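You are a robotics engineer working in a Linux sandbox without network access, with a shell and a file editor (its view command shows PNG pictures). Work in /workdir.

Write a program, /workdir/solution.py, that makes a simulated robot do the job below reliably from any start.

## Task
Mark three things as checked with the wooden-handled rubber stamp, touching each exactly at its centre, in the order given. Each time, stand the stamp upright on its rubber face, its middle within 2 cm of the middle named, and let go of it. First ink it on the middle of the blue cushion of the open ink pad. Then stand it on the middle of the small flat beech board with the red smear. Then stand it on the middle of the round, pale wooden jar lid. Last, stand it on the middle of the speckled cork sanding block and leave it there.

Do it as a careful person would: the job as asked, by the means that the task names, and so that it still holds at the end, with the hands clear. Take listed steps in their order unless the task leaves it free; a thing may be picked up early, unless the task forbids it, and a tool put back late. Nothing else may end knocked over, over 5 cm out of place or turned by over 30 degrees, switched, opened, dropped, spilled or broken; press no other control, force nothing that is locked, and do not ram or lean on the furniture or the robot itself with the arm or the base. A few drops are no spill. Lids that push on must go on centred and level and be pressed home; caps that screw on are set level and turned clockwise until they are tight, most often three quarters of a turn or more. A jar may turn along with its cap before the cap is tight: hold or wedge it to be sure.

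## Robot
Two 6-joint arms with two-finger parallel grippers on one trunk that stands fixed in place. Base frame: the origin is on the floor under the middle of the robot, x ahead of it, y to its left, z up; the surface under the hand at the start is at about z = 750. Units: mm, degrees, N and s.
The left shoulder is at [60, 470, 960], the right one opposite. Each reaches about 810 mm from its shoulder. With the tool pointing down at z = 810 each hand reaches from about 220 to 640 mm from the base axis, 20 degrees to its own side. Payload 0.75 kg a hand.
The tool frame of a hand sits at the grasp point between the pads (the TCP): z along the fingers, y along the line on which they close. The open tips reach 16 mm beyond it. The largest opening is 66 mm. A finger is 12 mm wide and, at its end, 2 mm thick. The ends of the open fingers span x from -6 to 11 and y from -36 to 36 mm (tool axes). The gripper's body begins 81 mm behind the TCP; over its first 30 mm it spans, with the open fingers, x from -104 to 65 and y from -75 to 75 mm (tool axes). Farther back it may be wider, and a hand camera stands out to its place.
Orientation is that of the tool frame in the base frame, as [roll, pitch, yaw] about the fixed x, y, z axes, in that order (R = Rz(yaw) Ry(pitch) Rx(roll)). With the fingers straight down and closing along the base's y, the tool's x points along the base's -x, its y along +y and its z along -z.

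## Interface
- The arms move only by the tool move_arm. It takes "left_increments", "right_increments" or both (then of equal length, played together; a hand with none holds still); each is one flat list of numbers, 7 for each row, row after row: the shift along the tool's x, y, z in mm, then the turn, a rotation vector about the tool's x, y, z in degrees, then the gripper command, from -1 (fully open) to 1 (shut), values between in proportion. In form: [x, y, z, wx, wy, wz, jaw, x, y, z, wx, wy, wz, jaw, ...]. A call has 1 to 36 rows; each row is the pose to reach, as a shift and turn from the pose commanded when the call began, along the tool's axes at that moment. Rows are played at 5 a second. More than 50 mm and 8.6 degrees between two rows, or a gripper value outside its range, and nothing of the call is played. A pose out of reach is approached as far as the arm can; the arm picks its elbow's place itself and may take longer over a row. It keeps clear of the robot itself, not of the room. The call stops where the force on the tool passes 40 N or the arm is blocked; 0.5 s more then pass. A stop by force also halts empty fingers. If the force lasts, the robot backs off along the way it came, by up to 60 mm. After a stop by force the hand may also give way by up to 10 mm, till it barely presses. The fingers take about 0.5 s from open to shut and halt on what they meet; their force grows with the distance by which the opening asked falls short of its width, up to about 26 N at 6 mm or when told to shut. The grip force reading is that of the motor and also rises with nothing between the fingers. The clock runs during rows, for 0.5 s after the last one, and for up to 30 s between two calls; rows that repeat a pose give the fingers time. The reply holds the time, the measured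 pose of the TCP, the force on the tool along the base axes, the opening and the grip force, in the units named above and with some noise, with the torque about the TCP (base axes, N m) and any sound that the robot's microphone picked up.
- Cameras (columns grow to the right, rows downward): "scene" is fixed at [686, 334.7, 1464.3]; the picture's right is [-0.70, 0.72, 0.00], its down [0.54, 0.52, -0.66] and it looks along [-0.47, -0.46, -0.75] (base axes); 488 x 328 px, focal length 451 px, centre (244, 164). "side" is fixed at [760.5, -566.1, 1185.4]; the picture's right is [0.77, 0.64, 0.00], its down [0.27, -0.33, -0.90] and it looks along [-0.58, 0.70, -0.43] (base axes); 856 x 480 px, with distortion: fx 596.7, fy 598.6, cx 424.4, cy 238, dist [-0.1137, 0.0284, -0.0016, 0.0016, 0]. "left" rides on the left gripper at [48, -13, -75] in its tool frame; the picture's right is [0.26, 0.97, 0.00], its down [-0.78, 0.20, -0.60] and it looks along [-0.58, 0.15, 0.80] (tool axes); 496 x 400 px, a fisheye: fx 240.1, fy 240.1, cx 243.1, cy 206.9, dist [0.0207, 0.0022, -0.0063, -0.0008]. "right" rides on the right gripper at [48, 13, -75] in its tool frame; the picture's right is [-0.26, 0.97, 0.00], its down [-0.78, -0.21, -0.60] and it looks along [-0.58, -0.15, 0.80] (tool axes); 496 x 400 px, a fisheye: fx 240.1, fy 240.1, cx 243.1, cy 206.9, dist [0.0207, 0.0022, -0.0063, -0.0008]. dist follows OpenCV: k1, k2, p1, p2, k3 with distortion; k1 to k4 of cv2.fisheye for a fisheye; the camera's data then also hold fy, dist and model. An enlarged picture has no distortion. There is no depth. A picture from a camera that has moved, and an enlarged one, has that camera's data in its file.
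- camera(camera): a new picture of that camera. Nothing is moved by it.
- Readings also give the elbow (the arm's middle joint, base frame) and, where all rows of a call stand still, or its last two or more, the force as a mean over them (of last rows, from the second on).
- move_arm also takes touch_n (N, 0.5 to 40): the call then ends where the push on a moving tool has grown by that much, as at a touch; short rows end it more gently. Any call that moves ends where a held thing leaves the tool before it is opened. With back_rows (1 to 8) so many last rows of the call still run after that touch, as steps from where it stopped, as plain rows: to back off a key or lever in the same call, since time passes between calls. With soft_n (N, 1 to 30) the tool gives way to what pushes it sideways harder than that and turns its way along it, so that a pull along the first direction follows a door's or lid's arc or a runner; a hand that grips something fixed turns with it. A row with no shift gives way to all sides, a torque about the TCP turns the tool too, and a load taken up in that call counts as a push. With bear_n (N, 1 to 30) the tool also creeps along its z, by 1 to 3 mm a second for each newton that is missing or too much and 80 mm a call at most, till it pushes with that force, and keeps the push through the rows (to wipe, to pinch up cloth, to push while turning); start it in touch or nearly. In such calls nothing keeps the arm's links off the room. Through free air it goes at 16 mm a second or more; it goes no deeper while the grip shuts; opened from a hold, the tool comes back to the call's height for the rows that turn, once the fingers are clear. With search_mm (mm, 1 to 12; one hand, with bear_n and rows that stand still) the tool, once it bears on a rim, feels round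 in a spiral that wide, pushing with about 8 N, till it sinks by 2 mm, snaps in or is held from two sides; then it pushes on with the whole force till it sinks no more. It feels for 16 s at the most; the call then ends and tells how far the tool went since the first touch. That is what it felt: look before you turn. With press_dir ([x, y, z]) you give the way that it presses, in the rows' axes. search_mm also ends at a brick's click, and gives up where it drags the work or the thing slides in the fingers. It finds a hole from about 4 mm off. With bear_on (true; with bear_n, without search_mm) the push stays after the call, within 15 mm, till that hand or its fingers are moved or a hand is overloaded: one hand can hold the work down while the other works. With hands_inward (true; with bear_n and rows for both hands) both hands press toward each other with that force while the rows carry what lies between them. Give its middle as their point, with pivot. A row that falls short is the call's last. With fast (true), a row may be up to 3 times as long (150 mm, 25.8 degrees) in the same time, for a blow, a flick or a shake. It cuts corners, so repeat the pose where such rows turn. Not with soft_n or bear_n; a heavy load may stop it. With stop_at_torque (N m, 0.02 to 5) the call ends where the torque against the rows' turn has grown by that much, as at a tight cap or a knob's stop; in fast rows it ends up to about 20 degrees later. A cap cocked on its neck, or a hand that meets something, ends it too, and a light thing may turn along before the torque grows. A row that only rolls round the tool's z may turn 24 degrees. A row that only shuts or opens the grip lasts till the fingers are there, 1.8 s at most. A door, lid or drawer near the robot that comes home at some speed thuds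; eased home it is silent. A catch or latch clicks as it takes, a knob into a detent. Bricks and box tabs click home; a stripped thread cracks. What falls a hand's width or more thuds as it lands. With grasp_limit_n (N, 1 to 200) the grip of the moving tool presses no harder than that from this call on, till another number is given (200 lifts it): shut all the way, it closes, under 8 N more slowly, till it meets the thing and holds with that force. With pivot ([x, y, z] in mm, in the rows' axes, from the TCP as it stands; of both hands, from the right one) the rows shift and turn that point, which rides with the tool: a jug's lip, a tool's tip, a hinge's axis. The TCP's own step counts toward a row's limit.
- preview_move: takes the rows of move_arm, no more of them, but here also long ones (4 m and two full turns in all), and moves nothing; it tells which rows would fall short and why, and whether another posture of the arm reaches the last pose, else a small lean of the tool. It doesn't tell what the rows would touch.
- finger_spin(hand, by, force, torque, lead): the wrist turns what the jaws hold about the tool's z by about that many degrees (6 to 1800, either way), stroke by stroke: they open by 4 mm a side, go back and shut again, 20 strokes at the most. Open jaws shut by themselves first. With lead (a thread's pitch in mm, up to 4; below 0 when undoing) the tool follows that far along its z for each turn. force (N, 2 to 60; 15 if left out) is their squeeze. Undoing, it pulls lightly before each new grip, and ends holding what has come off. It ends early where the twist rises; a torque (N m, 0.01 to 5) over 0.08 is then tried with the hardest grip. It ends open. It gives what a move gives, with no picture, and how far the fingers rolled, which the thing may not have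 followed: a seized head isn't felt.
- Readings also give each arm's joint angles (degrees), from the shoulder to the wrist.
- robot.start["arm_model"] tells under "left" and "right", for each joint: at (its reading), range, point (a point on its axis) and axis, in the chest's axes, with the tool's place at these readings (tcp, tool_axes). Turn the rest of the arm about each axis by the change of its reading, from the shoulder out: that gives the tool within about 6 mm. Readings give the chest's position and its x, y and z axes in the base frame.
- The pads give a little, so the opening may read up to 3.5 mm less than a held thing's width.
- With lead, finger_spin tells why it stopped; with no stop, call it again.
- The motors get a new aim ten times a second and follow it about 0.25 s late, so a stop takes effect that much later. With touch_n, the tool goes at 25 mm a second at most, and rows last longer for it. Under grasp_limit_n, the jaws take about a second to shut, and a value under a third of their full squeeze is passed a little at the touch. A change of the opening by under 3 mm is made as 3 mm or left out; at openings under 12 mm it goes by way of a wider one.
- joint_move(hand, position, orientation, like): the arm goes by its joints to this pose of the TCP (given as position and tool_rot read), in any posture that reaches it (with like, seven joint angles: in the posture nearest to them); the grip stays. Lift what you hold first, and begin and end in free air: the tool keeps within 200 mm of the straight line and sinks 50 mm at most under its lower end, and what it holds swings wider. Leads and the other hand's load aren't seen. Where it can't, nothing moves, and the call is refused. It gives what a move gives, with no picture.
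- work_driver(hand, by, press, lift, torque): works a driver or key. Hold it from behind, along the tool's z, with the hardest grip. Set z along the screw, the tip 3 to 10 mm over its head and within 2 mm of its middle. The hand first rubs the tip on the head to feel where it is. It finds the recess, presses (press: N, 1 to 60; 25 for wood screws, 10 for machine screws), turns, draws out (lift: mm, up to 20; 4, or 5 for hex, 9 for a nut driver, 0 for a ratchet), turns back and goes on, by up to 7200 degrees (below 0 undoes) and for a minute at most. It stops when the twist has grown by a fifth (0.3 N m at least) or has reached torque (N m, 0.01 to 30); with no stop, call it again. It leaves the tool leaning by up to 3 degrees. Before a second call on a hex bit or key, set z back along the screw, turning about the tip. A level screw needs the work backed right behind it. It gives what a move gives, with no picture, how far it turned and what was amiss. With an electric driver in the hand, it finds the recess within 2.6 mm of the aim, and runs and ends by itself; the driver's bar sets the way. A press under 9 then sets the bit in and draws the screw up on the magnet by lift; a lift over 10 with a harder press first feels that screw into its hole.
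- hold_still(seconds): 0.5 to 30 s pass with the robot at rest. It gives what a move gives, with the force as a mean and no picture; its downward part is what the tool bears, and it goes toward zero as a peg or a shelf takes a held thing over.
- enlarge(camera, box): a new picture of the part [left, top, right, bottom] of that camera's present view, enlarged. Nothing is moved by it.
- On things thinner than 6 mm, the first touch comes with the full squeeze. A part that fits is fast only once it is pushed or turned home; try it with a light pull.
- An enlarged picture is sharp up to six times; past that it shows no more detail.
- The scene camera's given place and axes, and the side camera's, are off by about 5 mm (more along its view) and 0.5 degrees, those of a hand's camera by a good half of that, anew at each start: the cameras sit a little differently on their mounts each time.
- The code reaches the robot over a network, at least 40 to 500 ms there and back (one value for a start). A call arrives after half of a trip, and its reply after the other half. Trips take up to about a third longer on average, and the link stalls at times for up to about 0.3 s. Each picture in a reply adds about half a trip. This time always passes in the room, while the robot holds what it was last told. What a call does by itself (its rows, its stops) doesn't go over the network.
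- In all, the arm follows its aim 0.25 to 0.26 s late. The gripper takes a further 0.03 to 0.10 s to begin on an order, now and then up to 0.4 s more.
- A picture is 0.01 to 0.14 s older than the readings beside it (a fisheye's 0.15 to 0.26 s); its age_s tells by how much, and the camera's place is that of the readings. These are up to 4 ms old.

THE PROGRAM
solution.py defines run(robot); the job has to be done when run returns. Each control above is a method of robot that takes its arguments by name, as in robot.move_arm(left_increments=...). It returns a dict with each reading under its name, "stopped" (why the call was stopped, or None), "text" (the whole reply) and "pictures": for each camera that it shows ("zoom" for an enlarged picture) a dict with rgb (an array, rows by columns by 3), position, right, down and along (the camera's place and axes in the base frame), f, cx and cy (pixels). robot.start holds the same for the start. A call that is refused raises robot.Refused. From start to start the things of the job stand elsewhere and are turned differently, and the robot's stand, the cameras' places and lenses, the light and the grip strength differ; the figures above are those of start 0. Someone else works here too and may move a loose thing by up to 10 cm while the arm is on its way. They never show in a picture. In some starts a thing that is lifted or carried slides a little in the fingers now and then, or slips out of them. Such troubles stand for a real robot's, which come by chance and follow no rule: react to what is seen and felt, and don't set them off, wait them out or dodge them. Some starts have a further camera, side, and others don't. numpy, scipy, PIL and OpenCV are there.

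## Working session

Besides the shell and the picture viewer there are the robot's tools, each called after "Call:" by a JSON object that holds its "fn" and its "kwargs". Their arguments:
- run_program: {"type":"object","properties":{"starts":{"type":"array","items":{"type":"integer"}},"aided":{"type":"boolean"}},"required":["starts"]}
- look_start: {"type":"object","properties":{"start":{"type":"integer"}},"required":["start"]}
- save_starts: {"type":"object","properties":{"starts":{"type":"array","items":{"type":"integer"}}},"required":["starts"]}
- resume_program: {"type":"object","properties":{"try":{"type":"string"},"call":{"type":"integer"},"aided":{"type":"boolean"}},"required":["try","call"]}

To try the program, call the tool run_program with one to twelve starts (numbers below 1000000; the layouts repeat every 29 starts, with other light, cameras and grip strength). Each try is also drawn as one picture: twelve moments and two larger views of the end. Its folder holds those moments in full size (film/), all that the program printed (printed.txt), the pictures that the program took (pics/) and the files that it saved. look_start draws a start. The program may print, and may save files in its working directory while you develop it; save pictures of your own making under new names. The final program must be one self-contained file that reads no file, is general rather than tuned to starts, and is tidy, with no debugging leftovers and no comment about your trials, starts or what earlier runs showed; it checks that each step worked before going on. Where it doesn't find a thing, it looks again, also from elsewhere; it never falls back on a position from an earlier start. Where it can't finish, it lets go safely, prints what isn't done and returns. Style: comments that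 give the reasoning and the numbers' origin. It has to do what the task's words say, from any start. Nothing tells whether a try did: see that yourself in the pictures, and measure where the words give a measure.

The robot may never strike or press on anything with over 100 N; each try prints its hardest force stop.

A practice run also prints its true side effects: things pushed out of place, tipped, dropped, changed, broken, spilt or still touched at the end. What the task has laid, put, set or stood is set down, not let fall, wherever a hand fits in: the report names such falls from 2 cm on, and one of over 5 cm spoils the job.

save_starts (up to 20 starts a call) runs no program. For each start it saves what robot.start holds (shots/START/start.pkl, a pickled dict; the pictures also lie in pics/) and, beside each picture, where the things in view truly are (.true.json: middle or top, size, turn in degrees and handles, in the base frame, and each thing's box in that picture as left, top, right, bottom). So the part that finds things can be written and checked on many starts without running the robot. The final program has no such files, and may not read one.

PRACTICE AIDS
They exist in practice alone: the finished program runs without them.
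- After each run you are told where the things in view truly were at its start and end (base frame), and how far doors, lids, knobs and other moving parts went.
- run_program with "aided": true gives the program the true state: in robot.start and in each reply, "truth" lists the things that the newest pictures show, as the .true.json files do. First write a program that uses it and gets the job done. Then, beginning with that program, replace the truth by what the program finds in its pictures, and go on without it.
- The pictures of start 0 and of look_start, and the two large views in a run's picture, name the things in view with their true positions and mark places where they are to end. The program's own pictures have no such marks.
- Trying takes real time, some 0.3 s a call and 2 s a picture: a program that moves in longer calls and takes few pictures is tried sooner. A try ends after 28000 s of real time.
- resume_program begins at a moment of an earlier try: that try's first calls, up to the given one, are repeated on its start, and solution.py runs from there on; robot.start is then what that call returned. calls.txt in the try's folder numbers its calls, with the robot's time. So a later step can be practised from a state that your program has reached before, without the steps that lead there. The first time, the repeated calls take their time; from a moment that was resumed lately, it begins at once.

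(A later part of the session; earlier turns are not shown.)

View /workdir/dev/m1.png

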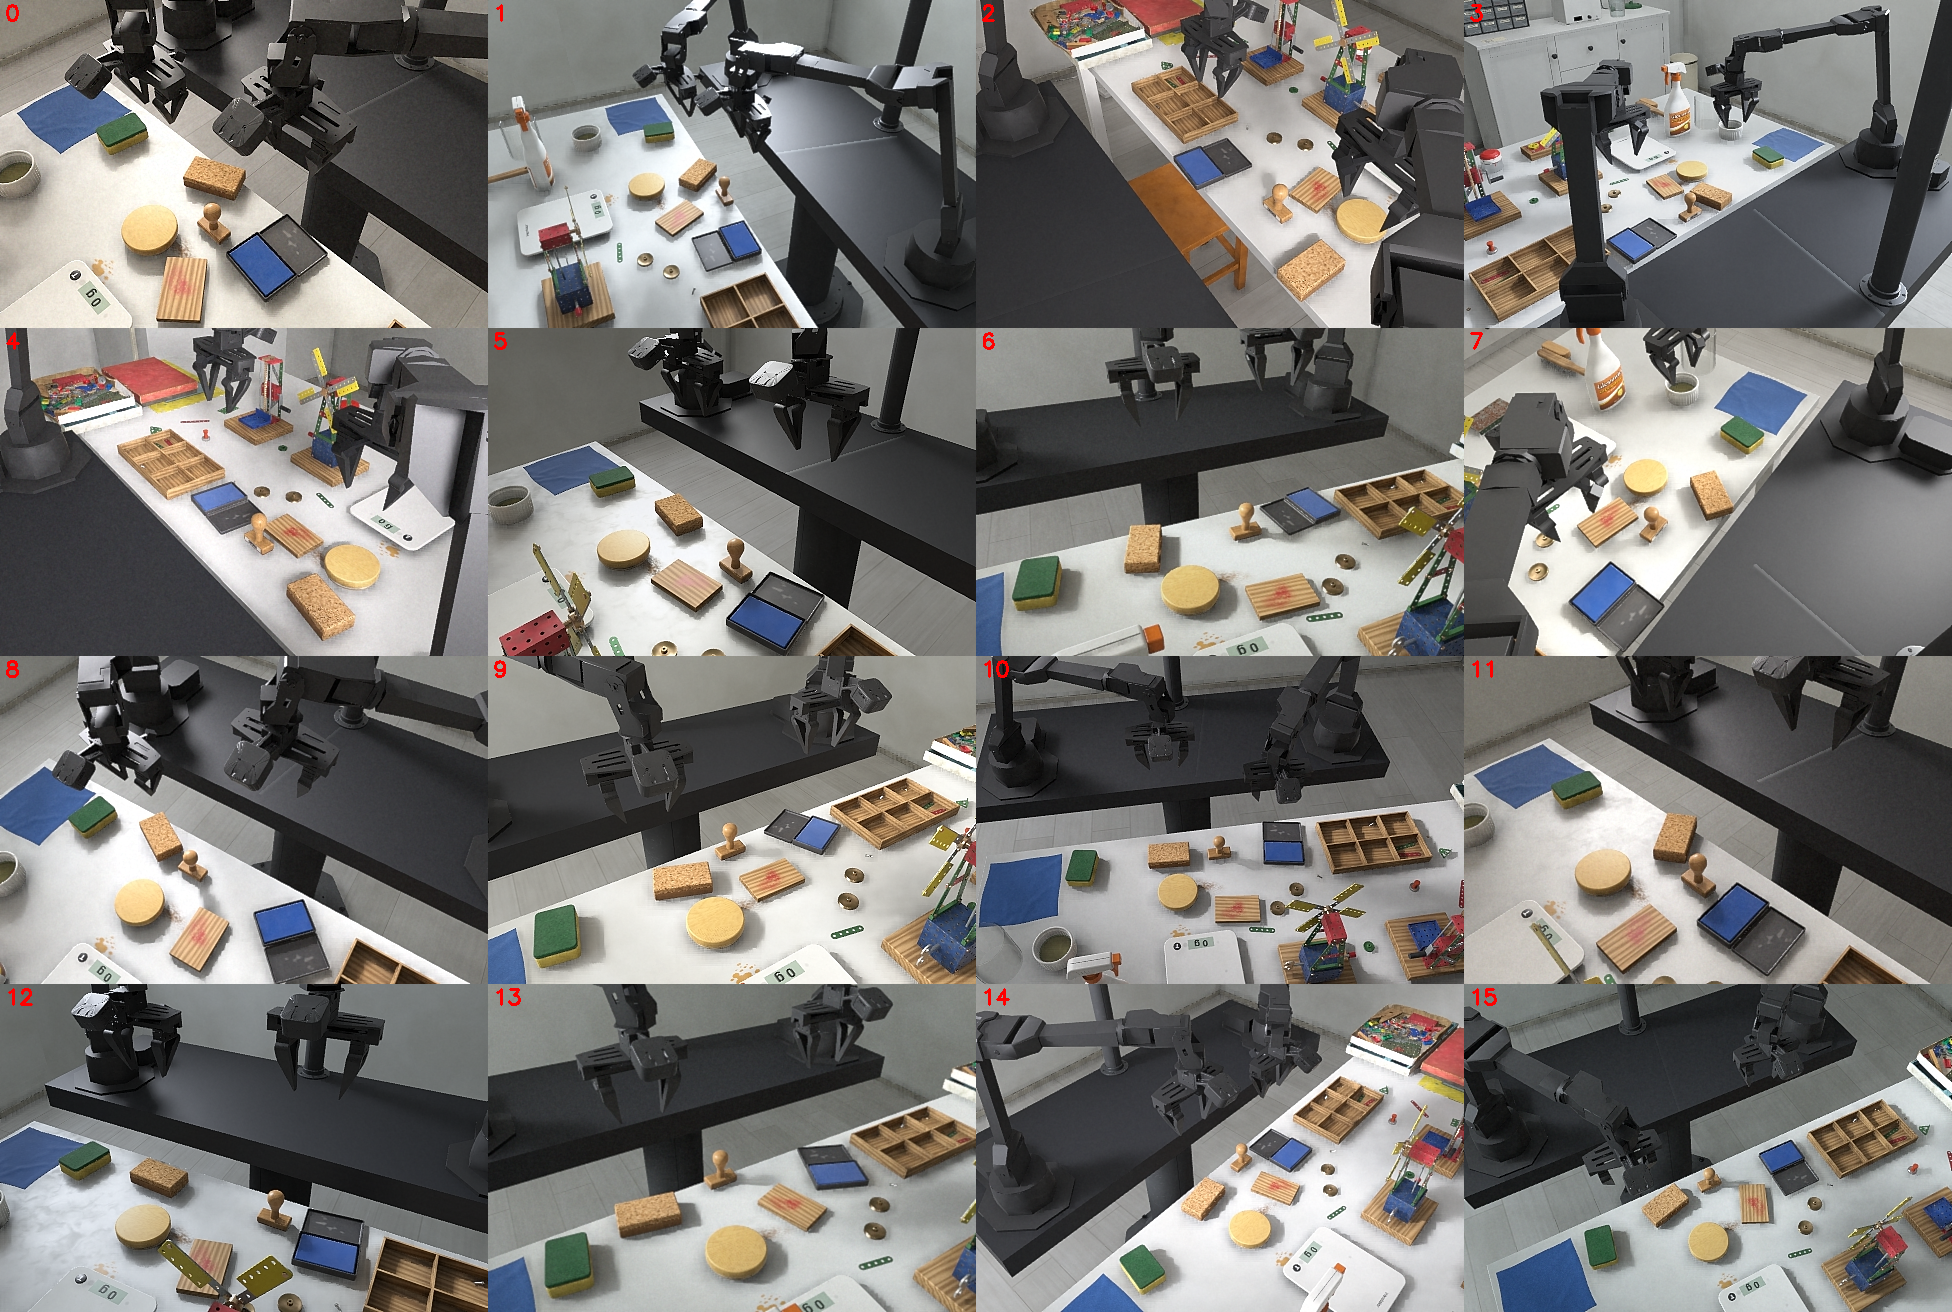

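View /workdir/dev/m3.png

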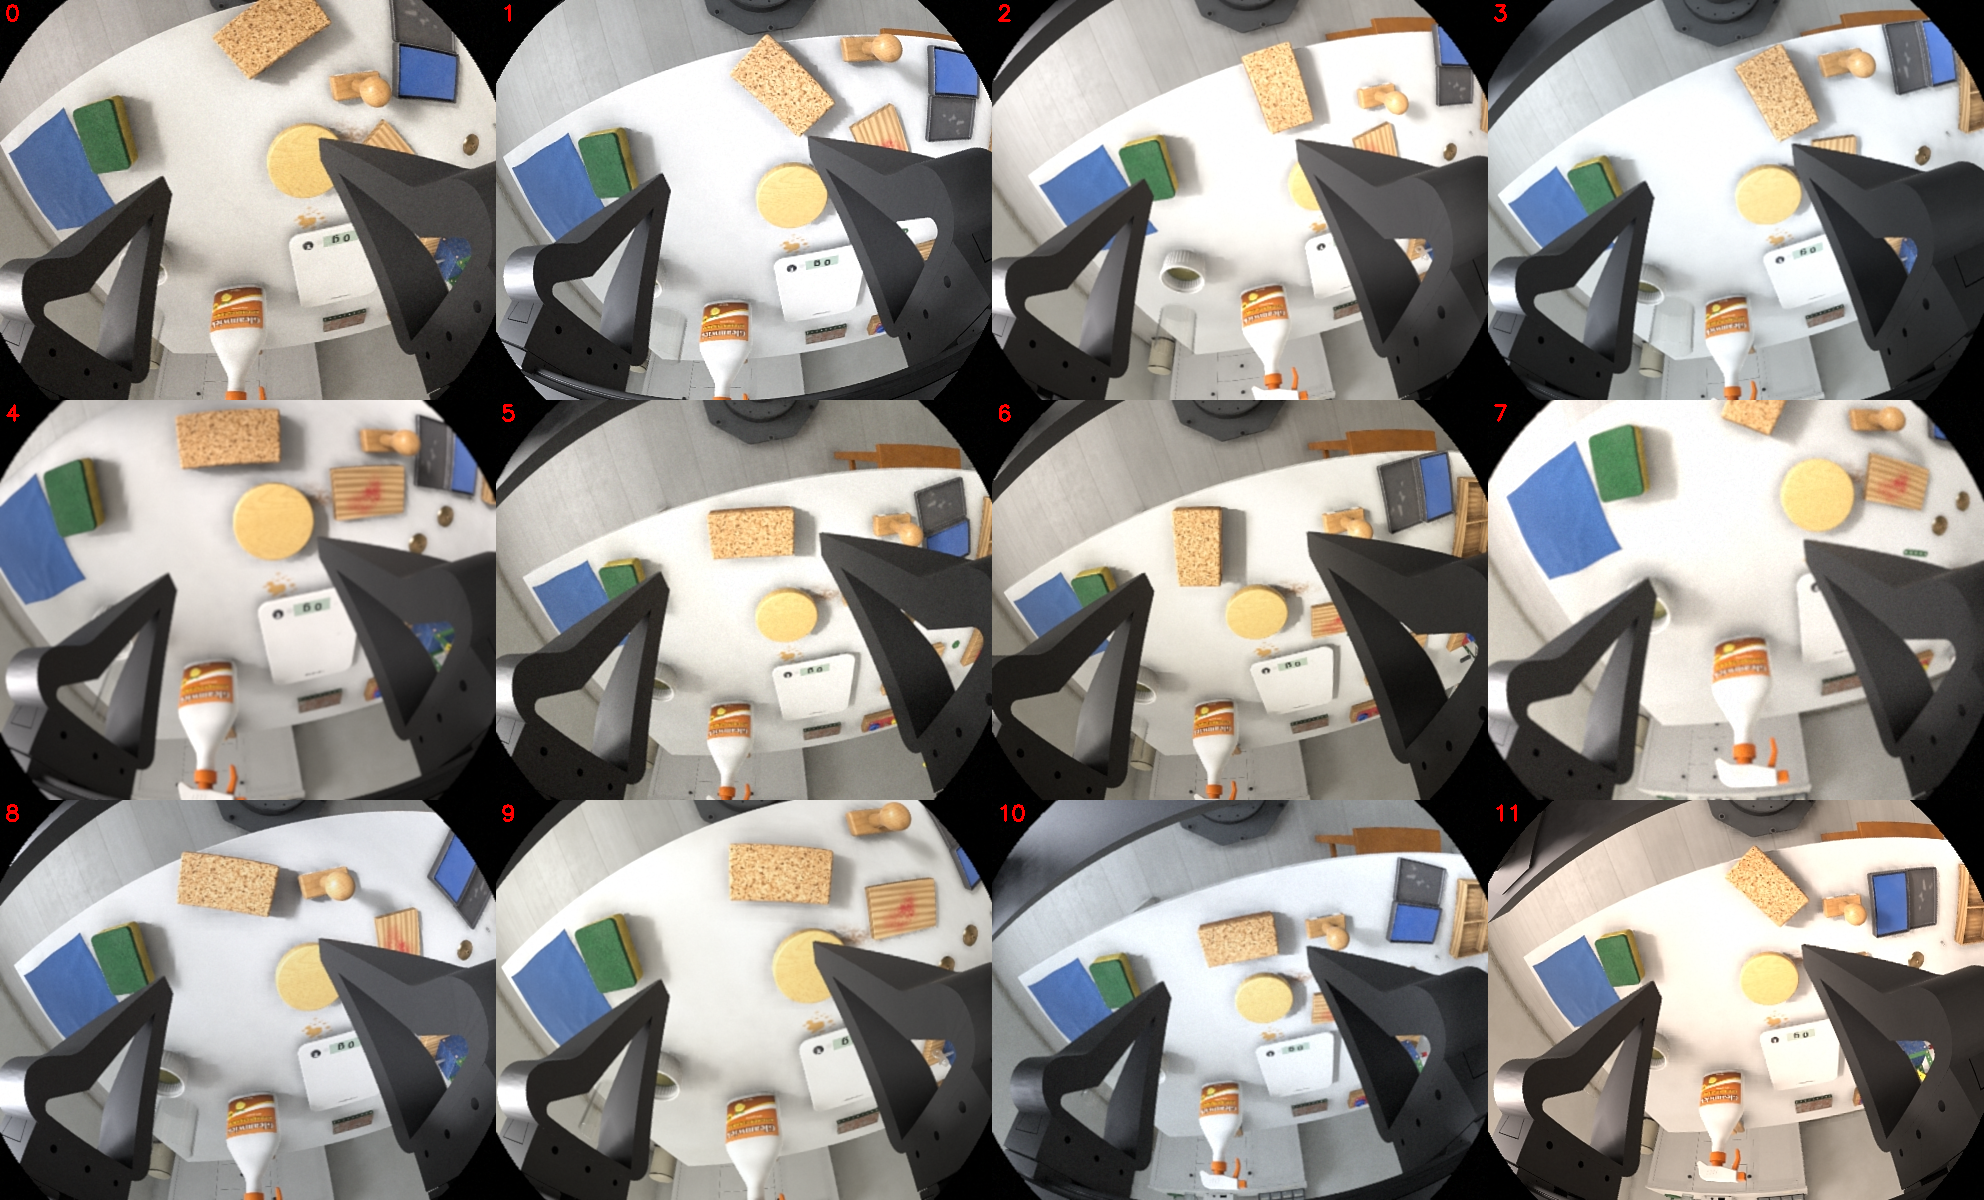

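View /workdir/dev/m5.png

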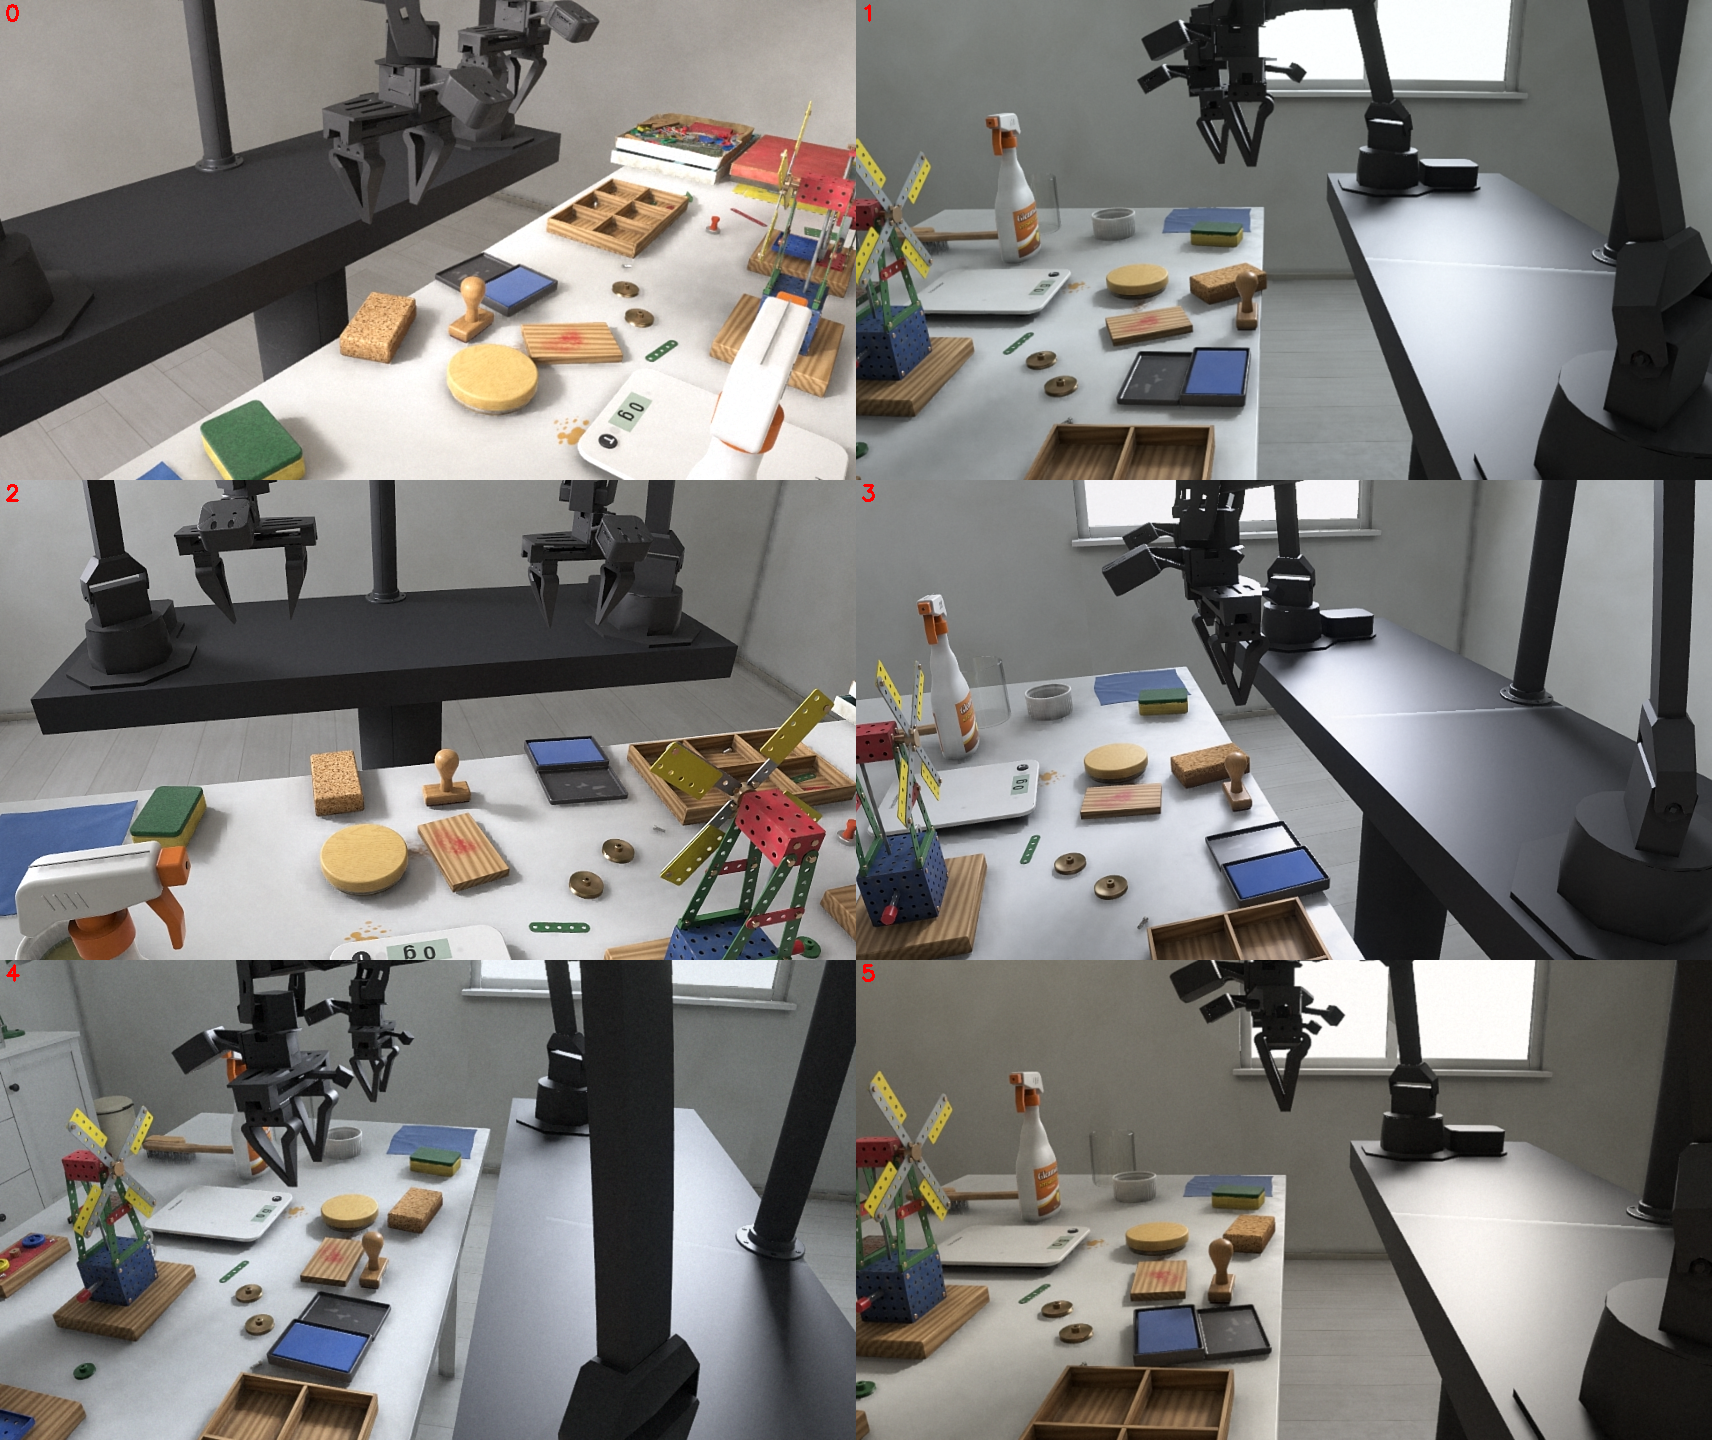

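```bash
cd /workdir; cat > solution.py <<'E'
import numpy as np, time, pickle
from scipy.spatial.transform import Rotation as Rot
def pose(r,h):
    return np.array(r[h+'_position']), Rot.from_euler('xyz',r[h+'_tool_rot'],degrees=True).as_matrix()
def show(tag,r):
    print('##',tag,[k for k in r], list(r.get('pictures',{})))
    print(r['text'])
def run(robot):
    log=[]
    r=robot.start
    print(dir(robot))
    print(r.get('truth'))
    z=robot.enlarge(camera='side',box=[420,260,520,360]); show('enl',z); log.append(z)
    print({k:(v if k!='rgb' else v.shape) for k,v in z['pictures']['zoom'].items()})
    z=robot.enlarge(camera='right',box=[310,40,410,130]); log.append(z)
    print({k:(v if k!='rgb' else v.shape) for k,v in z['pictures']['zoom'].items()})
    z=robot.enlarge(camera='scene',box=[100,140,340,328]); log.append(z)
    print({k:(v if k!='rgb' else v.shape) for k,v in z['pictures']['zoom'].items()})
    z=robot.camera(camera='right'); show('cam',z); log.append(z)
    # left away
    p,R=pose(r,'left')
    d=R.T@np.array([-20,200,0.])
    rows=sum([[*(d*k/8),0,0,0,-1] for k in range(1,9)],[])
    z=robot.preview_move(left_increments=rows); show('prev',z)
    z=robot.move_arm(left_increments=rows); show('mv',z); log.append(z)
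    z=robot.hold_still(seconds=1); show('hold',z); log.append(z)
    p,R=pose(z,'right')
    for tgt in ([396,-32,900],[396,-32,860]):
        for it in range(2):
            p,R=pose(z,'right')
            d=R.T@(np.array(tgt)-p)
            n=max(1,int(np.linalg.norm(d)/20)+1)
            rows=sum([[*(d*k/n),0,0,0,-1] for k in range(1,n+1)],[])
            z=robot.move_arm(right_increments=rows); show('mv',z); log.append(z)
    z=robot.enlarge(camera='side',box=[380,150,580,360]); log.append(z)
    pickle.dump(log,open('log.pkl','wb'))
E
```

```text
(no output)
```

Call:
{"fn": "run_program", "kwargs": {"starts": [0], "aided": true}}

```text
start 0: the program ran to its end; ended at 10 s after 12 calls; force stops 0; side effects: none; picture: runs/003_start0/film.png
truly, at the start (base frame, mm): rubber stamp middle [396.0, -32.0, 789.0], turned -90.0 degrees; ink pad top [390.0, 80.0, 764.0], turned 82.0 degrees; beech base board middle [511.0, 16.0, 756.0], turned -138.0 degrees; lid middle [480.0, -110.0, 763.0], turned -90.0 degrees; sanding block middle [315.0, -116.0, 765.0], turned -66.0 degrees; ink pad middle [354.0, 85.0, 758.0], turned 82.0 degrees; sponge middle [370.0, -350.0, 766.0]; kitchen scale tare button middle [624.0, -125.0, 769.0], slid to -0.0 (shut 0.0, open 2.0); large brass pulley middle [510.0, 190.0, 756.0], turned -82.0 degrees; large brass pulley middle [555.0, 130.0, 756.0], turned -104.0 degrees; long steel bolt middle [482.0, 260.0, 753.0], turned 50.0 degrees; windmill sails middle [679.0, 180.0, 959.0], turned to -0.0 degrees (shut 0.0, open 360.0); spray bottle trigger middle [740.0, -233.0, 975.0], turned to -0.0 degrees (shut 0.0, open 20.0); green five-hole strip middle [605.0, 80.0, 750.0], turned -102.0 degrees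; oil dish middle [590.0, -400.0, 773.0], turned -90.0 degrees; spray bottle middle [740.0, -270.0, 885.0], turned -90.0 degrees
truly, at the end (base frame, mm): rubber stamp middle [396.0, -32.0, 789.0], turned -90.0 degrees; ink pad top [390.0, 80.0, 764.0], turned 82.0 degrees; beech base board middle [511.0, 16.0, 756.0], turned -138.0 degrees; lid middle [480.0, -110.0, 763.0], turned -90.0 degrees; sanding block middle [315.0, -116.0, 765.0], turned -66.0 degrees; ink pad middle [354.0, 85.0, 758.0], turned 82.0 degrees; large brass pulley middle [555.0, 130.0, 756.0], turned -104.0 degrees; kitchen scale tare button middle [624.0, -125.0, 769.0], slid to -0.0 (shut 0.0, open 2.0); green five-hole strip middle [605.0, 80.0, 750.0], turned -102.0 degrees; large brass pulley middle [510.0, 190.0, 756.0], turned -82.0 degrees; wooden sorting tray middle [400.0, 430.0, 763.0], turned -90.0 degrees; long steel bolt middle [482.0, 260.0, 753.0], turned 50.0 degrees; long steel bolt middle [338.0, 455.0, 757.0], turned -70.0 degrees; sponge middle [370.0, -350.0, 766.0]; kitchen scale middle [710.0, -70.0, 759.0], turned -90.0 degrees; square brass nut middle [335.0, 536.0, 755.0], turned -40.0 degrees
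truly, parts that move: kitchen scale tare button slides from 0 (shut) to 2 (open) mm: -0 at the start, -0 to -0 on the way, -0 at the end; windmill sails turns from 0 (shut) to 360 (open) degrees: -0 at the start, -0 to -0 on the way, -0 at the end; spray bottle trigger turns from 0 (shut) to 20 (open) degrees: -0 at the start, -0 to -0 on the way, -0 at the end; winding key turns from 0 (shut) to 360 (open) degrees: 0 at the start, 0 to 0 on the way, 0 at the end
 [120.0, -220.0]
chest position: [-0.2, 0.2, 959.9]
chest axes: [[1.0, 0.0, 0.0], [0.0, 1.0, 0.0], [0.0, 0.0, 1.0]]
## mv ['stopped', 'text', 'time_s', 'left_position', 'left_tool_rot', 'left_contact_force', 'left_torque', 'left_grip_width', 'left_grasp_force', 'left_joint angles', 'left_elbow', 'right_position', 'right_tool_rot', 'right_contact_force', 'right_torque', 'right_grip_width', 'right_grasp_force', 'right_joint angles', 'right_elbow', "right joints allow a turn about the tool's z of", 'chest position', 'chest axes', 'truth', 'pictures'] []
time_s: 8.8
left_position: [324.2, 283.6, 1006.1]
left_tool_rot: [179.2, -1.0, 179.9]
left_contact_force: [12.9, -9.6, 3.8]
left_torque: [0.29, 0.27, 0.04]
left_grip_width: 66.1
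left_grasp_force: 0.0
left_joint angles: [35.2, -4.9, 0.0, 106.2, 0.0, 80.1, 35.1]
left_elbow: [86.8, 451.0, 1264.0]
right_position: [397.4, -29.2, 864.8]
right_tool_rot: [-179.9, 0.0, -180.0]
right_contact_force: [3.9, 4.6, 4.9]
right_torque: [-0.2, 0.21, 0.02]
right_grip_width: 66.1
right_grasp_force: 0.2
right_joint angles: [52.6, 47.2, 0.0, 53.5, 0.0, 79.4, 52.5]
right_elbow: [218.1, -262.9, 1120.0]
right joints allow a turn about the tool's z of: [120.0, -220.0]
chest position: [-0.2, 0.2, 959.9]
chest axes: [[1.0, 0.0, 0.0], [0.0, 1.0, 0.0], [0.0, 0.0, 1.0]]
## mv ['stopped', 'text', 'time_s', 'left_position', 'left_tool_rot', 'left_contact_force', 'left_torque', 'left_grip_width', 'left_grasp_force', 'left_joint angles', 'left_elbow', 'right_position', 'right_tool_rot', 'right_contact_force', 'right_torque', 'right_grip_width', 'right_grasp_force', 'right_joint angles', 'right_elbow', "right joints allow a turn about the tool's z of", 'chest position', 'chest axes', 'truth', 'pictures'] []
time_s: 9.6
left_position: [324.2, 283.6, 1006.1]
left_tool_rot: [179.2, -1.0, 179.9]
left_contact_force: [12.9, -10.0, 4.5]
left_torque: [0.31, 0.26, 0.03]
left_grip_width: 66.1
left_grasp_force: 0.0
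left_joint angles: [35.2, -4.9, 0.0, 106.2, 0.0, 80.1, 35.1]
left_elbow: [86.8, 451.0, 1264.0]
right_position: [394.2, -33.0, 852.5]
right_tool_rot: [-179.3, -0.5, 180.0]
right_contact_force: [6.7, 10.2, 2.6]
right_torque: [-0.18, 0.18, -0.03]
right_grip_width: 66.1
right_grasp_force: 0.1
right_joint angles: [52.6, 47.2, 0.0, 55.8, 0.0, 77.8, 52.5]
right_elbow: [218.1, -262.9, 1120.0]
right joints allow a turn about the tool's z of: [120.0, -220.0]
chest position: [-0.2, 0.2, 959.9]
chest axes: [[1.0, 0.0, 0.0], [0.0, 1.0, 0.0], [0.0, 0.0, 1.0]]
```

```bash
cd /workdir; ls -R runs/003_start0; cat runs/003_start0/calls.txt; cut -c1-400 runs/003_start0/printed.txt | grep -v -e '^left_[tge]' -e chest | head -150
```

```text
runs/003_start0:
calls.txt
film
film.png
log.pkl
pics
printed.txt
solution.py

runs/003_start0/film:
00_0s.png
01_0s.png
02_0s.png
03_7s.png
04_7s.png
05_7s.png
06_7s.png
07_7s.png
08_7s.png
09_10s.png
10_10s.png
11_10s.png

runs/003_start0/pics:
000_left.json
000_left.png
000_right.json
000_right.png
000_scene.json
000_scene.png
000_side.json
000_side.png
001_zoom.json
001_zoom.png
002_zoom.json
002_zoom.png
003_zoom.json
003_zoom.png
004_right.json
004_right.png
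013_zoom.json
013_zoom.png
1 0.1 s enlarge
2 0.3 s enlarge
3 0.4 s enlarge
4 0.6 s camera
5 0.7 s preview_move
6 2.9 s move_arm
7 4.5 s hold_still
8 6.7 s move_arm
9 7.6 s move_arm
10 8.8 s move_arm
11 9.6 s move_arm
12 9.7 s enlarge
['Refused', '__class__', '__copy__', '__deepcopy__', '__delattr__', '__dict__', '__dir__', '__doc__', '__eq__', '__firstlineno__', '__format__', '__ge__', '__getattr__', '__getattribute__', '__getstate__', '__gt__', '__hash__', '__init__', '__init_subclass__', '__le__', '__lt__', '__module__', '__ne__', '__new__', '__reduce__', '__reduce_ex__', '__repr__', '__setattr__', '__sizeof__', '__static_at
[{'name': 'rubber stamp', 'centre': [396.0, -32.0, 789.0], 'size': [62.0, 32.0, 78.0], 'yaw': -90.0, 'tilt': 0, 'foot_top_z': [750.0, 828.0], 'handles': [[396.0, -32.0, 811.0]]}, {'name': 'ink pad', 'top': [390.0, 80.0, 764.0], 'size': [96.0, 58.0], 'yaw': 82.0}, {'name': 'beech base board', 'centre': [511.0, 16.0, 756.0], 'size': [110.0, 70.0, 12.0], 'yaw': -138.0, 'tilt': 0, 'foot_top_z': [750.0
## enl ['stopped', 'text', '4.76 times; it has an f, cx and cy of its own', 'truth', 'pictures'] ['zoom']
4.76 times; it has an f, cx and cy of its own
{'position': array([ 760.5, -566.1, 1185.4]), 'right': array([0.7703, 0.6377, 0.    ]), 'down': array([ 0.2735, -0.3304, -0.9033]), 'along': array([-0.576 ,  0.6959, -0.4289]), 'f': 2838.4, 'cx': 209.6, 'cy': -104.3, 'age_s': 0.134, 'rgb': (479, 856, 3)}
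{'position': array([ 338.3, -145.4, 1040.8]), 'right': array([ 0.2543,  0.9671, -0.0114]), 'down': array([ 0.7813, -0.1985,  0.5916]), 'along': array([ 0.57  , -0.1593, -0.8061]), 'f': 677.6, 'cx': -200.6, 'cy': 711.1, 'age_s': 0.253, 'rgb': (496, 496, 3)}
{'position': array([ 686. ,  334.7, 1464.3]), 'right': array([-0.6968,  0.7173,  0.    ]), 'down': array([ 0.5376,  0.5222, -0.6621]), 'along': array([-0.4749, -0.4613, -0.7494]), 'f': 786.1, 'cx': 285.9, 'cy': 41.9, 'age_s': 0.109, 'rgb': (328, 488, 3)}
## cam ['stopped', 'text', 'taken', 'truth', 'pictures'] ['right']
taken
## prev ['stopped', 'text', 'every row is in reach', 'truth', 'pictures'] []
every row is in reach
time_s: 2.9
left_position: [324.7, 282.6, 1006.6]
left_contact_force: [12.6, -10.0, 4.6]
left_joint angles: [35.3, -4.8, 0.0, 105.9, -0.1, 80.1, 35.1]
right_position: [386.5, -158.7, 967.4]
right_tool_rot: [-179.6, -0.4, 180.0]
right_contact_force: [4.6, 5.5, 3.1]
right_torque: [-0.18, 0.15, 0.05]
right_grip_width: 66.1
right_grasp_force: 0.0
right_joint angles: [43.6, 20.0, 0.0, 80.6, 0.0, 80.1, 43.6]
right_elbow: [175.0, -360.9, 1221.9]
left joints allow a turn about the tool's z of: [210.0, -140.0]
time_s: 4.5
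left_position: [324.2, 283.5, 1006.1]
left_contact_force: [12.2, -11.0, 5.6]
left_mean force: [12.59, -10.41, 4.55]
left_joint angles: [35.2, -4.9, 0.0, 106.2, 0.0, 80.1, 35.1]
right_position: [386.5, -158.7, 967.4]
right_tool_rot: [-179.6, -0.4, 180.0]
right_contact_force: [5.1, 5.2, 2.6]
right_mean force: [5.26, 4.89, 2.64]
right_torque: [-0.15, 0.16, 0.02]
right_grip_width: 66.1
right_grasp_force: 0.2
right_joint angles: [43.6, 20.0, 0.0, 80.6, 0.0, 80.1, 43.6]
right_elbow: [175.0, -360.9, 1221.9]
time_s: 6.7
left_position: [324.2, 283.5, 1006.1]
left_contact_force: [12.5, -9.6, 5.4]
left_joint angles: [35.2, -4.9, 0.0, 106.2, 0.0, 80.1, 35.1]
right_position: [396.9, -33.8, 902.0]
right_tool_rot: [-179.5, -0.4, 180.0]
right_contact_force: [-16.3, -21.9, -3.5]
right_torque: [0.27, -0.16, 0.05]
right_grip_width: 66.1
right_grasp_force: 0.2
right_joint angles: [52.3, 45.2, 0.0, 50.1, 0.0, 85.4, 52.3]
right_elbow: [215.8, -268.0, 1128.9]
right joints allow a turn about the tool's z of: [120.0, -220.0]
time_s: 7.6
left_position: [324.2, 283.5, 1006.1]
left_contact_force: [12.5, -10.4, 5.2]
left_joint angles: [35.2, -4.9, 0.0, 106.2, 0.0, 80.1, 35.1]
right_position: [395.3, -31.6, 900.6]
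right_tool_rot: [-179.4, -0.4, -180.0]
right_contact_force: [-16.4, -21.5, -3.5]
right_torque: [0.14, -0.05, 0.03]
right_grip_width: 66.1
right_grasp_force: 0.1
right_joint angles: [52.6, 45.5, 0.0, 49.8, 0.0, 85.5, 52.5]
right_elbow: [215.0, -267.0, 1127.9]
right joints allow a turn about the tool's z of: [120.0, -220.0]
time_s: 8.8
left_position: [324.2, 283.6, 1006.1]
left_contact_force: [12.9, -9.6, 3.8]
left_joint angles: [35.2, -4.9, 0.0, 106.2, 0.0, 80.1, 35.1]
right_position: [397.4, -29.2, 864.8]
right_tool_rot: [-179.9, 0.0, -180.0]
right_contact_force: [3.9, 4.6, 4.9]
right_torque: [-0.2, 0.21, 0.02]
right_grip_width: 66.1
right_grasp_force: 0.2
right_joint angles: [52.6, 47.2, 0.0, 53.5, 0.0, 79.4, 52.5]
right_elbow: [218.1, -262.9, 1120.0]
right joints allow a turn about the tool's z of: [120.0, -220.0]
time_s: 9.6
left_position: [324.2, 283.6, 1006.1]
left_contact_force: [12.9, -10.0, 4.5]
left_joint angles: [35.2, -4.9, 0.0, 106.2, 0.0, 80.1, 35.1]
right_position: [394.2, -33.0, 852.5]
right_tool_rot: [-179.3, -0.5, 180.0]
right_contact_force: [6.7, 10.2, 2.6]
right_torque: [-0.18, 0.18, -0.03]
right_grip_width: 66.1
right_grasp_force: 0.1
right_joint angles: [52.6, 47.2, 0.0, 55.8, 0.0, 77.8, 52.5]
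right_elbow: [218.1, -262.9, 1120.0]
right joints allow a turn about the tool's z of: [120.0, -220.0]
```

View /workdir/runs/003_start0/film.png

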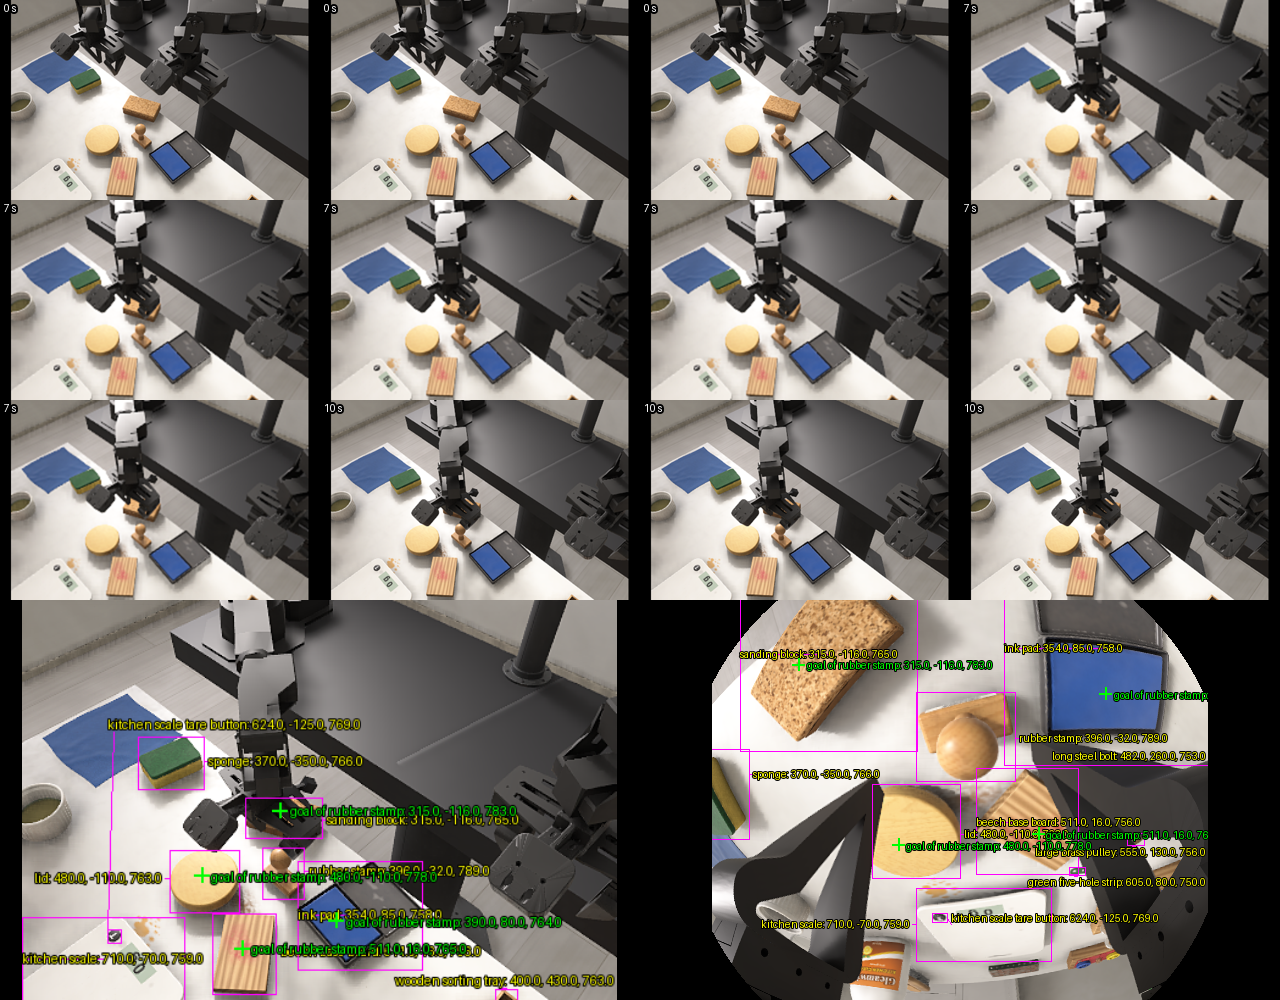

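```bash
cd /workdir/runs/003_start0/pics; python3 -c "
import cv2,numpy as np
ims=[cv2.imread(f) for f in ['001_zoom.png','002_zoom.png','003_zoom.png','013_zoom.png']]
c=np.zeros((1000,1400,3),np.uint8)
for im,(y,x) in zip(ims,[(0,0),(0,860),(500,860),(500,0)]): c[y:y+im.shape[0],x:x+im.shape[1]]=im
cv2.imwrite('/workdir/dev/v.png',c)"; cat 013_zoom.json; python3 -c "import sklearn" ; python3 -c "import torch"; python3 -c "import numba"; which gcc g++; free -g
```

```text
{"position": [760.5, -566.1, 1185.4], "right": [0.7703, 0.6377, 0.0], "down": [0.2735, -0.3304, -0.9033], "along": [-0.576, 0.6959, -0.4289], "f": 1350.5, "cx": 300.3, "cy": 200.1, "age_s": 0.117}               total        used        free      shared  buff/cache   available
Mem:               3           0           3           0           0           3
Swap:              0           0           0Traceback (most recent call last):
  File "<string>", line 1, in <module>
    import sklearn
ModuleNotFoundError: No module named 'sklearn'
Traceback (most recent call last):
  File "<string>", line 1, in <module>
    import torch
ModuleNotFoundError: No module named 'torch'
Traceback (most recent call last):
  File "<string>", line 1, in <module>
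    import numba
ModuleNotFoundError: No module named 'numba'
which: no gcc in (/usr/local/sbin:/usr/local/bin:/usr/sbin:/usr/bin:/sbin:/bin)
which: no g++ in (/usr/local/sbin:/usr/local/bin:/usr/sbin:/usr/bin:/sbin:/bin)
```

View /workdir/dev/v.png

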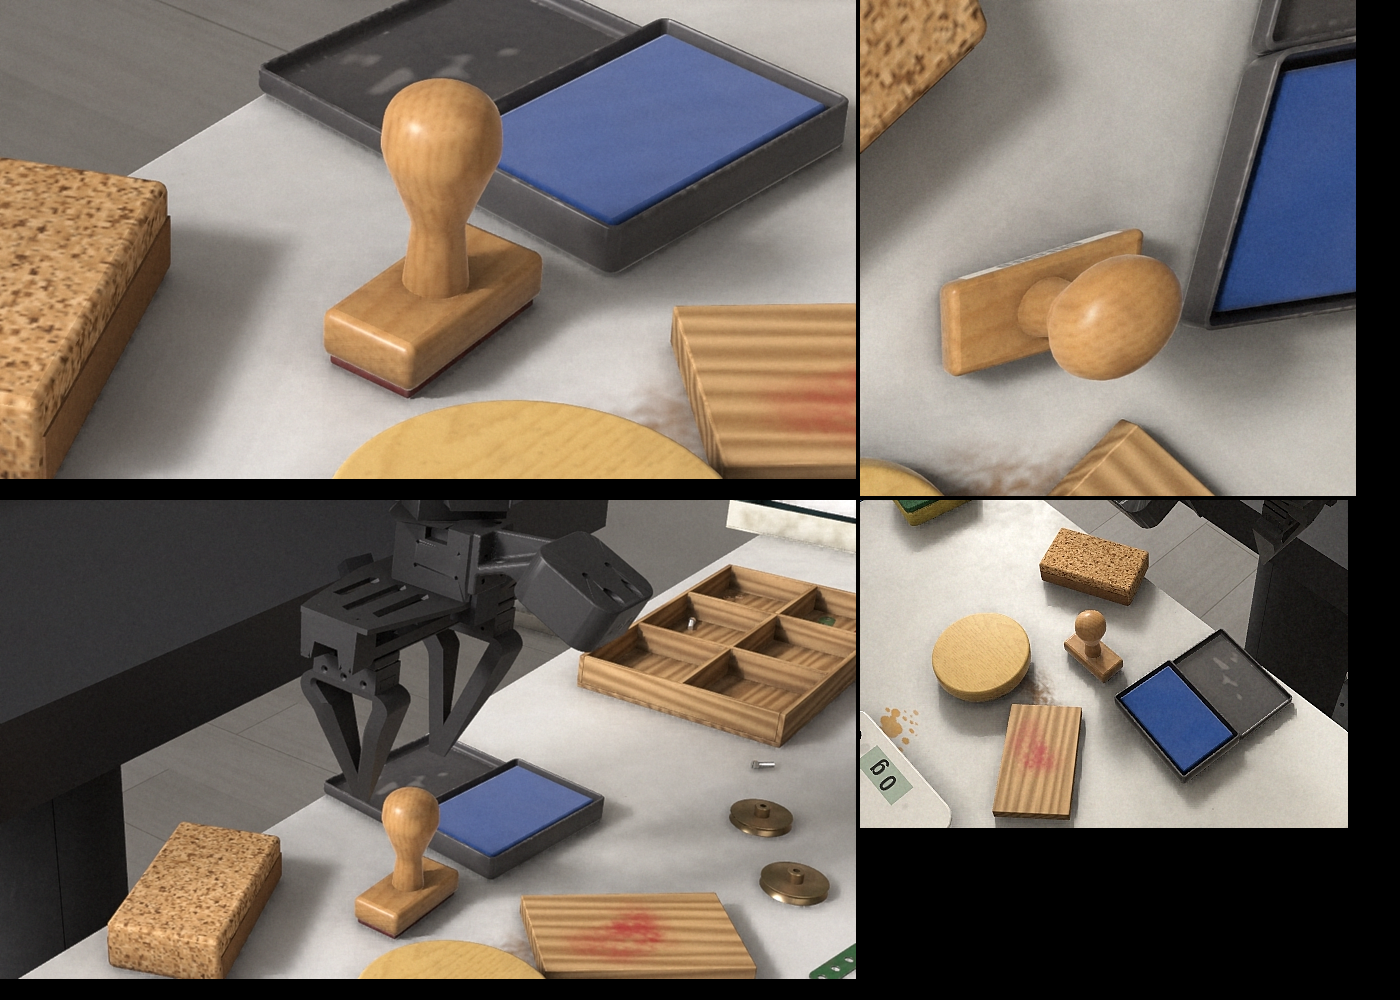

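```bash
cd /workdir; cat > solution.py <<'E'
import numpy as np, time, pickle
from scipy.spatial.transform import Rotation as Rot
np.set_printoptions(precision=1,suppress=True,linewidth=200)
def pose(r,h):
    return np.array(r[h+'_position']), Rot.from_euler('xyz',r[h+'_tool_rot'],degrees=True).as_matrix()
def tool_R(az,tilt):
    return (Rot.from_euler('z',az,degrees=True)*Rot.from_euler('y',-tilt,degrees=True)).as_matrix()@np.diag([-1.,1,-1])
def run(robot):
    log=[]
    r=robot.start
    C={h:[pose(r,h)[0],tool_R(0,0)] for h in('left','right')}
    def rep(tag,h,z):
        p,R=pose(z,h)
        print(tag,'t',z['time_s'],'cmd',C[h][0],'err',p-C[h][0],'rot',Rot.from_matrix(R@C[h][1].T).as_rotvec(degrees=True),'F',z[h+'_contact_force'],'q',z[h+'_joint angles'],z['stopped'])
    def go(h,p,R=None,step=20,hold=0,jaw=-1,**kw):
        p0,R0=C[h]; R=R0 if R is None else R; p=np.array(p,float)
        d=R0.T@(p-p0); w=Rot.from_matrix(R0.T@R).as_rotvec(degrees=True)
        n=int(max(np.linalg.norm(d)/step,np.linalg.norm(w)/6))+1
        rows=sum([[*(d*min(k/n,1)),*(w*min(k/n,1)),jaw] for k in range(1,n+1+hold)],[])
        z=robot.move_arm(**{h+'_increments':rows},**kw); C[h]=[p,R]; rep('go  ',h,z); return z
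    def wait(h,s=1):
        z=robot.hold_still(seconds=s); rep('wait',h,z); return z
    def pic(h):
        z=robot.hold_still(seconds=0.5)
        c=robot.camera(camera=h); log.append((h,z,c))
    go('left',[330,380,1000])
    h='right'
    go(h,[396,-32,900]); wait(h); wait(h,3); pic(h)
    go(h,[396,-32,860]); wait(h); wait(h,3); pic(h)
    for k in range(5): go(h,C[h][0]+[0,0,3])
    for k in range(5): go(h,C[h][0]+[0,0,-3])
    for k in range(4): go(h,C[h][0]+[3,0,0])
    for k in range(4): go(h,C[h][0]+[0,3,0])
    go(h,[396,-32,900],tool_R(50,0)); wait(h); pic(h)
    go(h,[396,-32,900],tool_R(-40,0)); wait(h); pic(h)
    go(h,[396,-32,900],tool_R(50,25)); wait(h); pic(h)
    go(h,[480,-110,900],tool_R(40,25)); wait(h); pic(h)
    go(h,[511,16,900],tool_R(45,40)); wait(h); pic(h)
    go(h,[511,16,850],tool_R(45,40)); wait(h); pic(h)
    go(h,[330,-120,900],tool_R(50,0)); wait(h); pic(h)
    # press the closed fingers on the bare table
    go(h,[430,-230,800],tool_R(30,0),jaw=1); wait(h); pic(h)
    go(h,[430,-230,780],jaw=1,step=5)
    for k in range(10): go(h,C[h][0]+[0,0,-3],jaw=1)
    go(h,[430,-230,800],jaw=1)
    go(h,[430,-230,790],jaw=1,step=5)
    z=go(h,[430,-230,750],jaw=1,step=3,touch_n=4); print(z['text'])
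    wait(h)
    go(h,C[h][0]+[0,0,50],jaw=1)
    pickle.dump(log,open('log.pkl','wb'))
E
```

```text
(no output)
```

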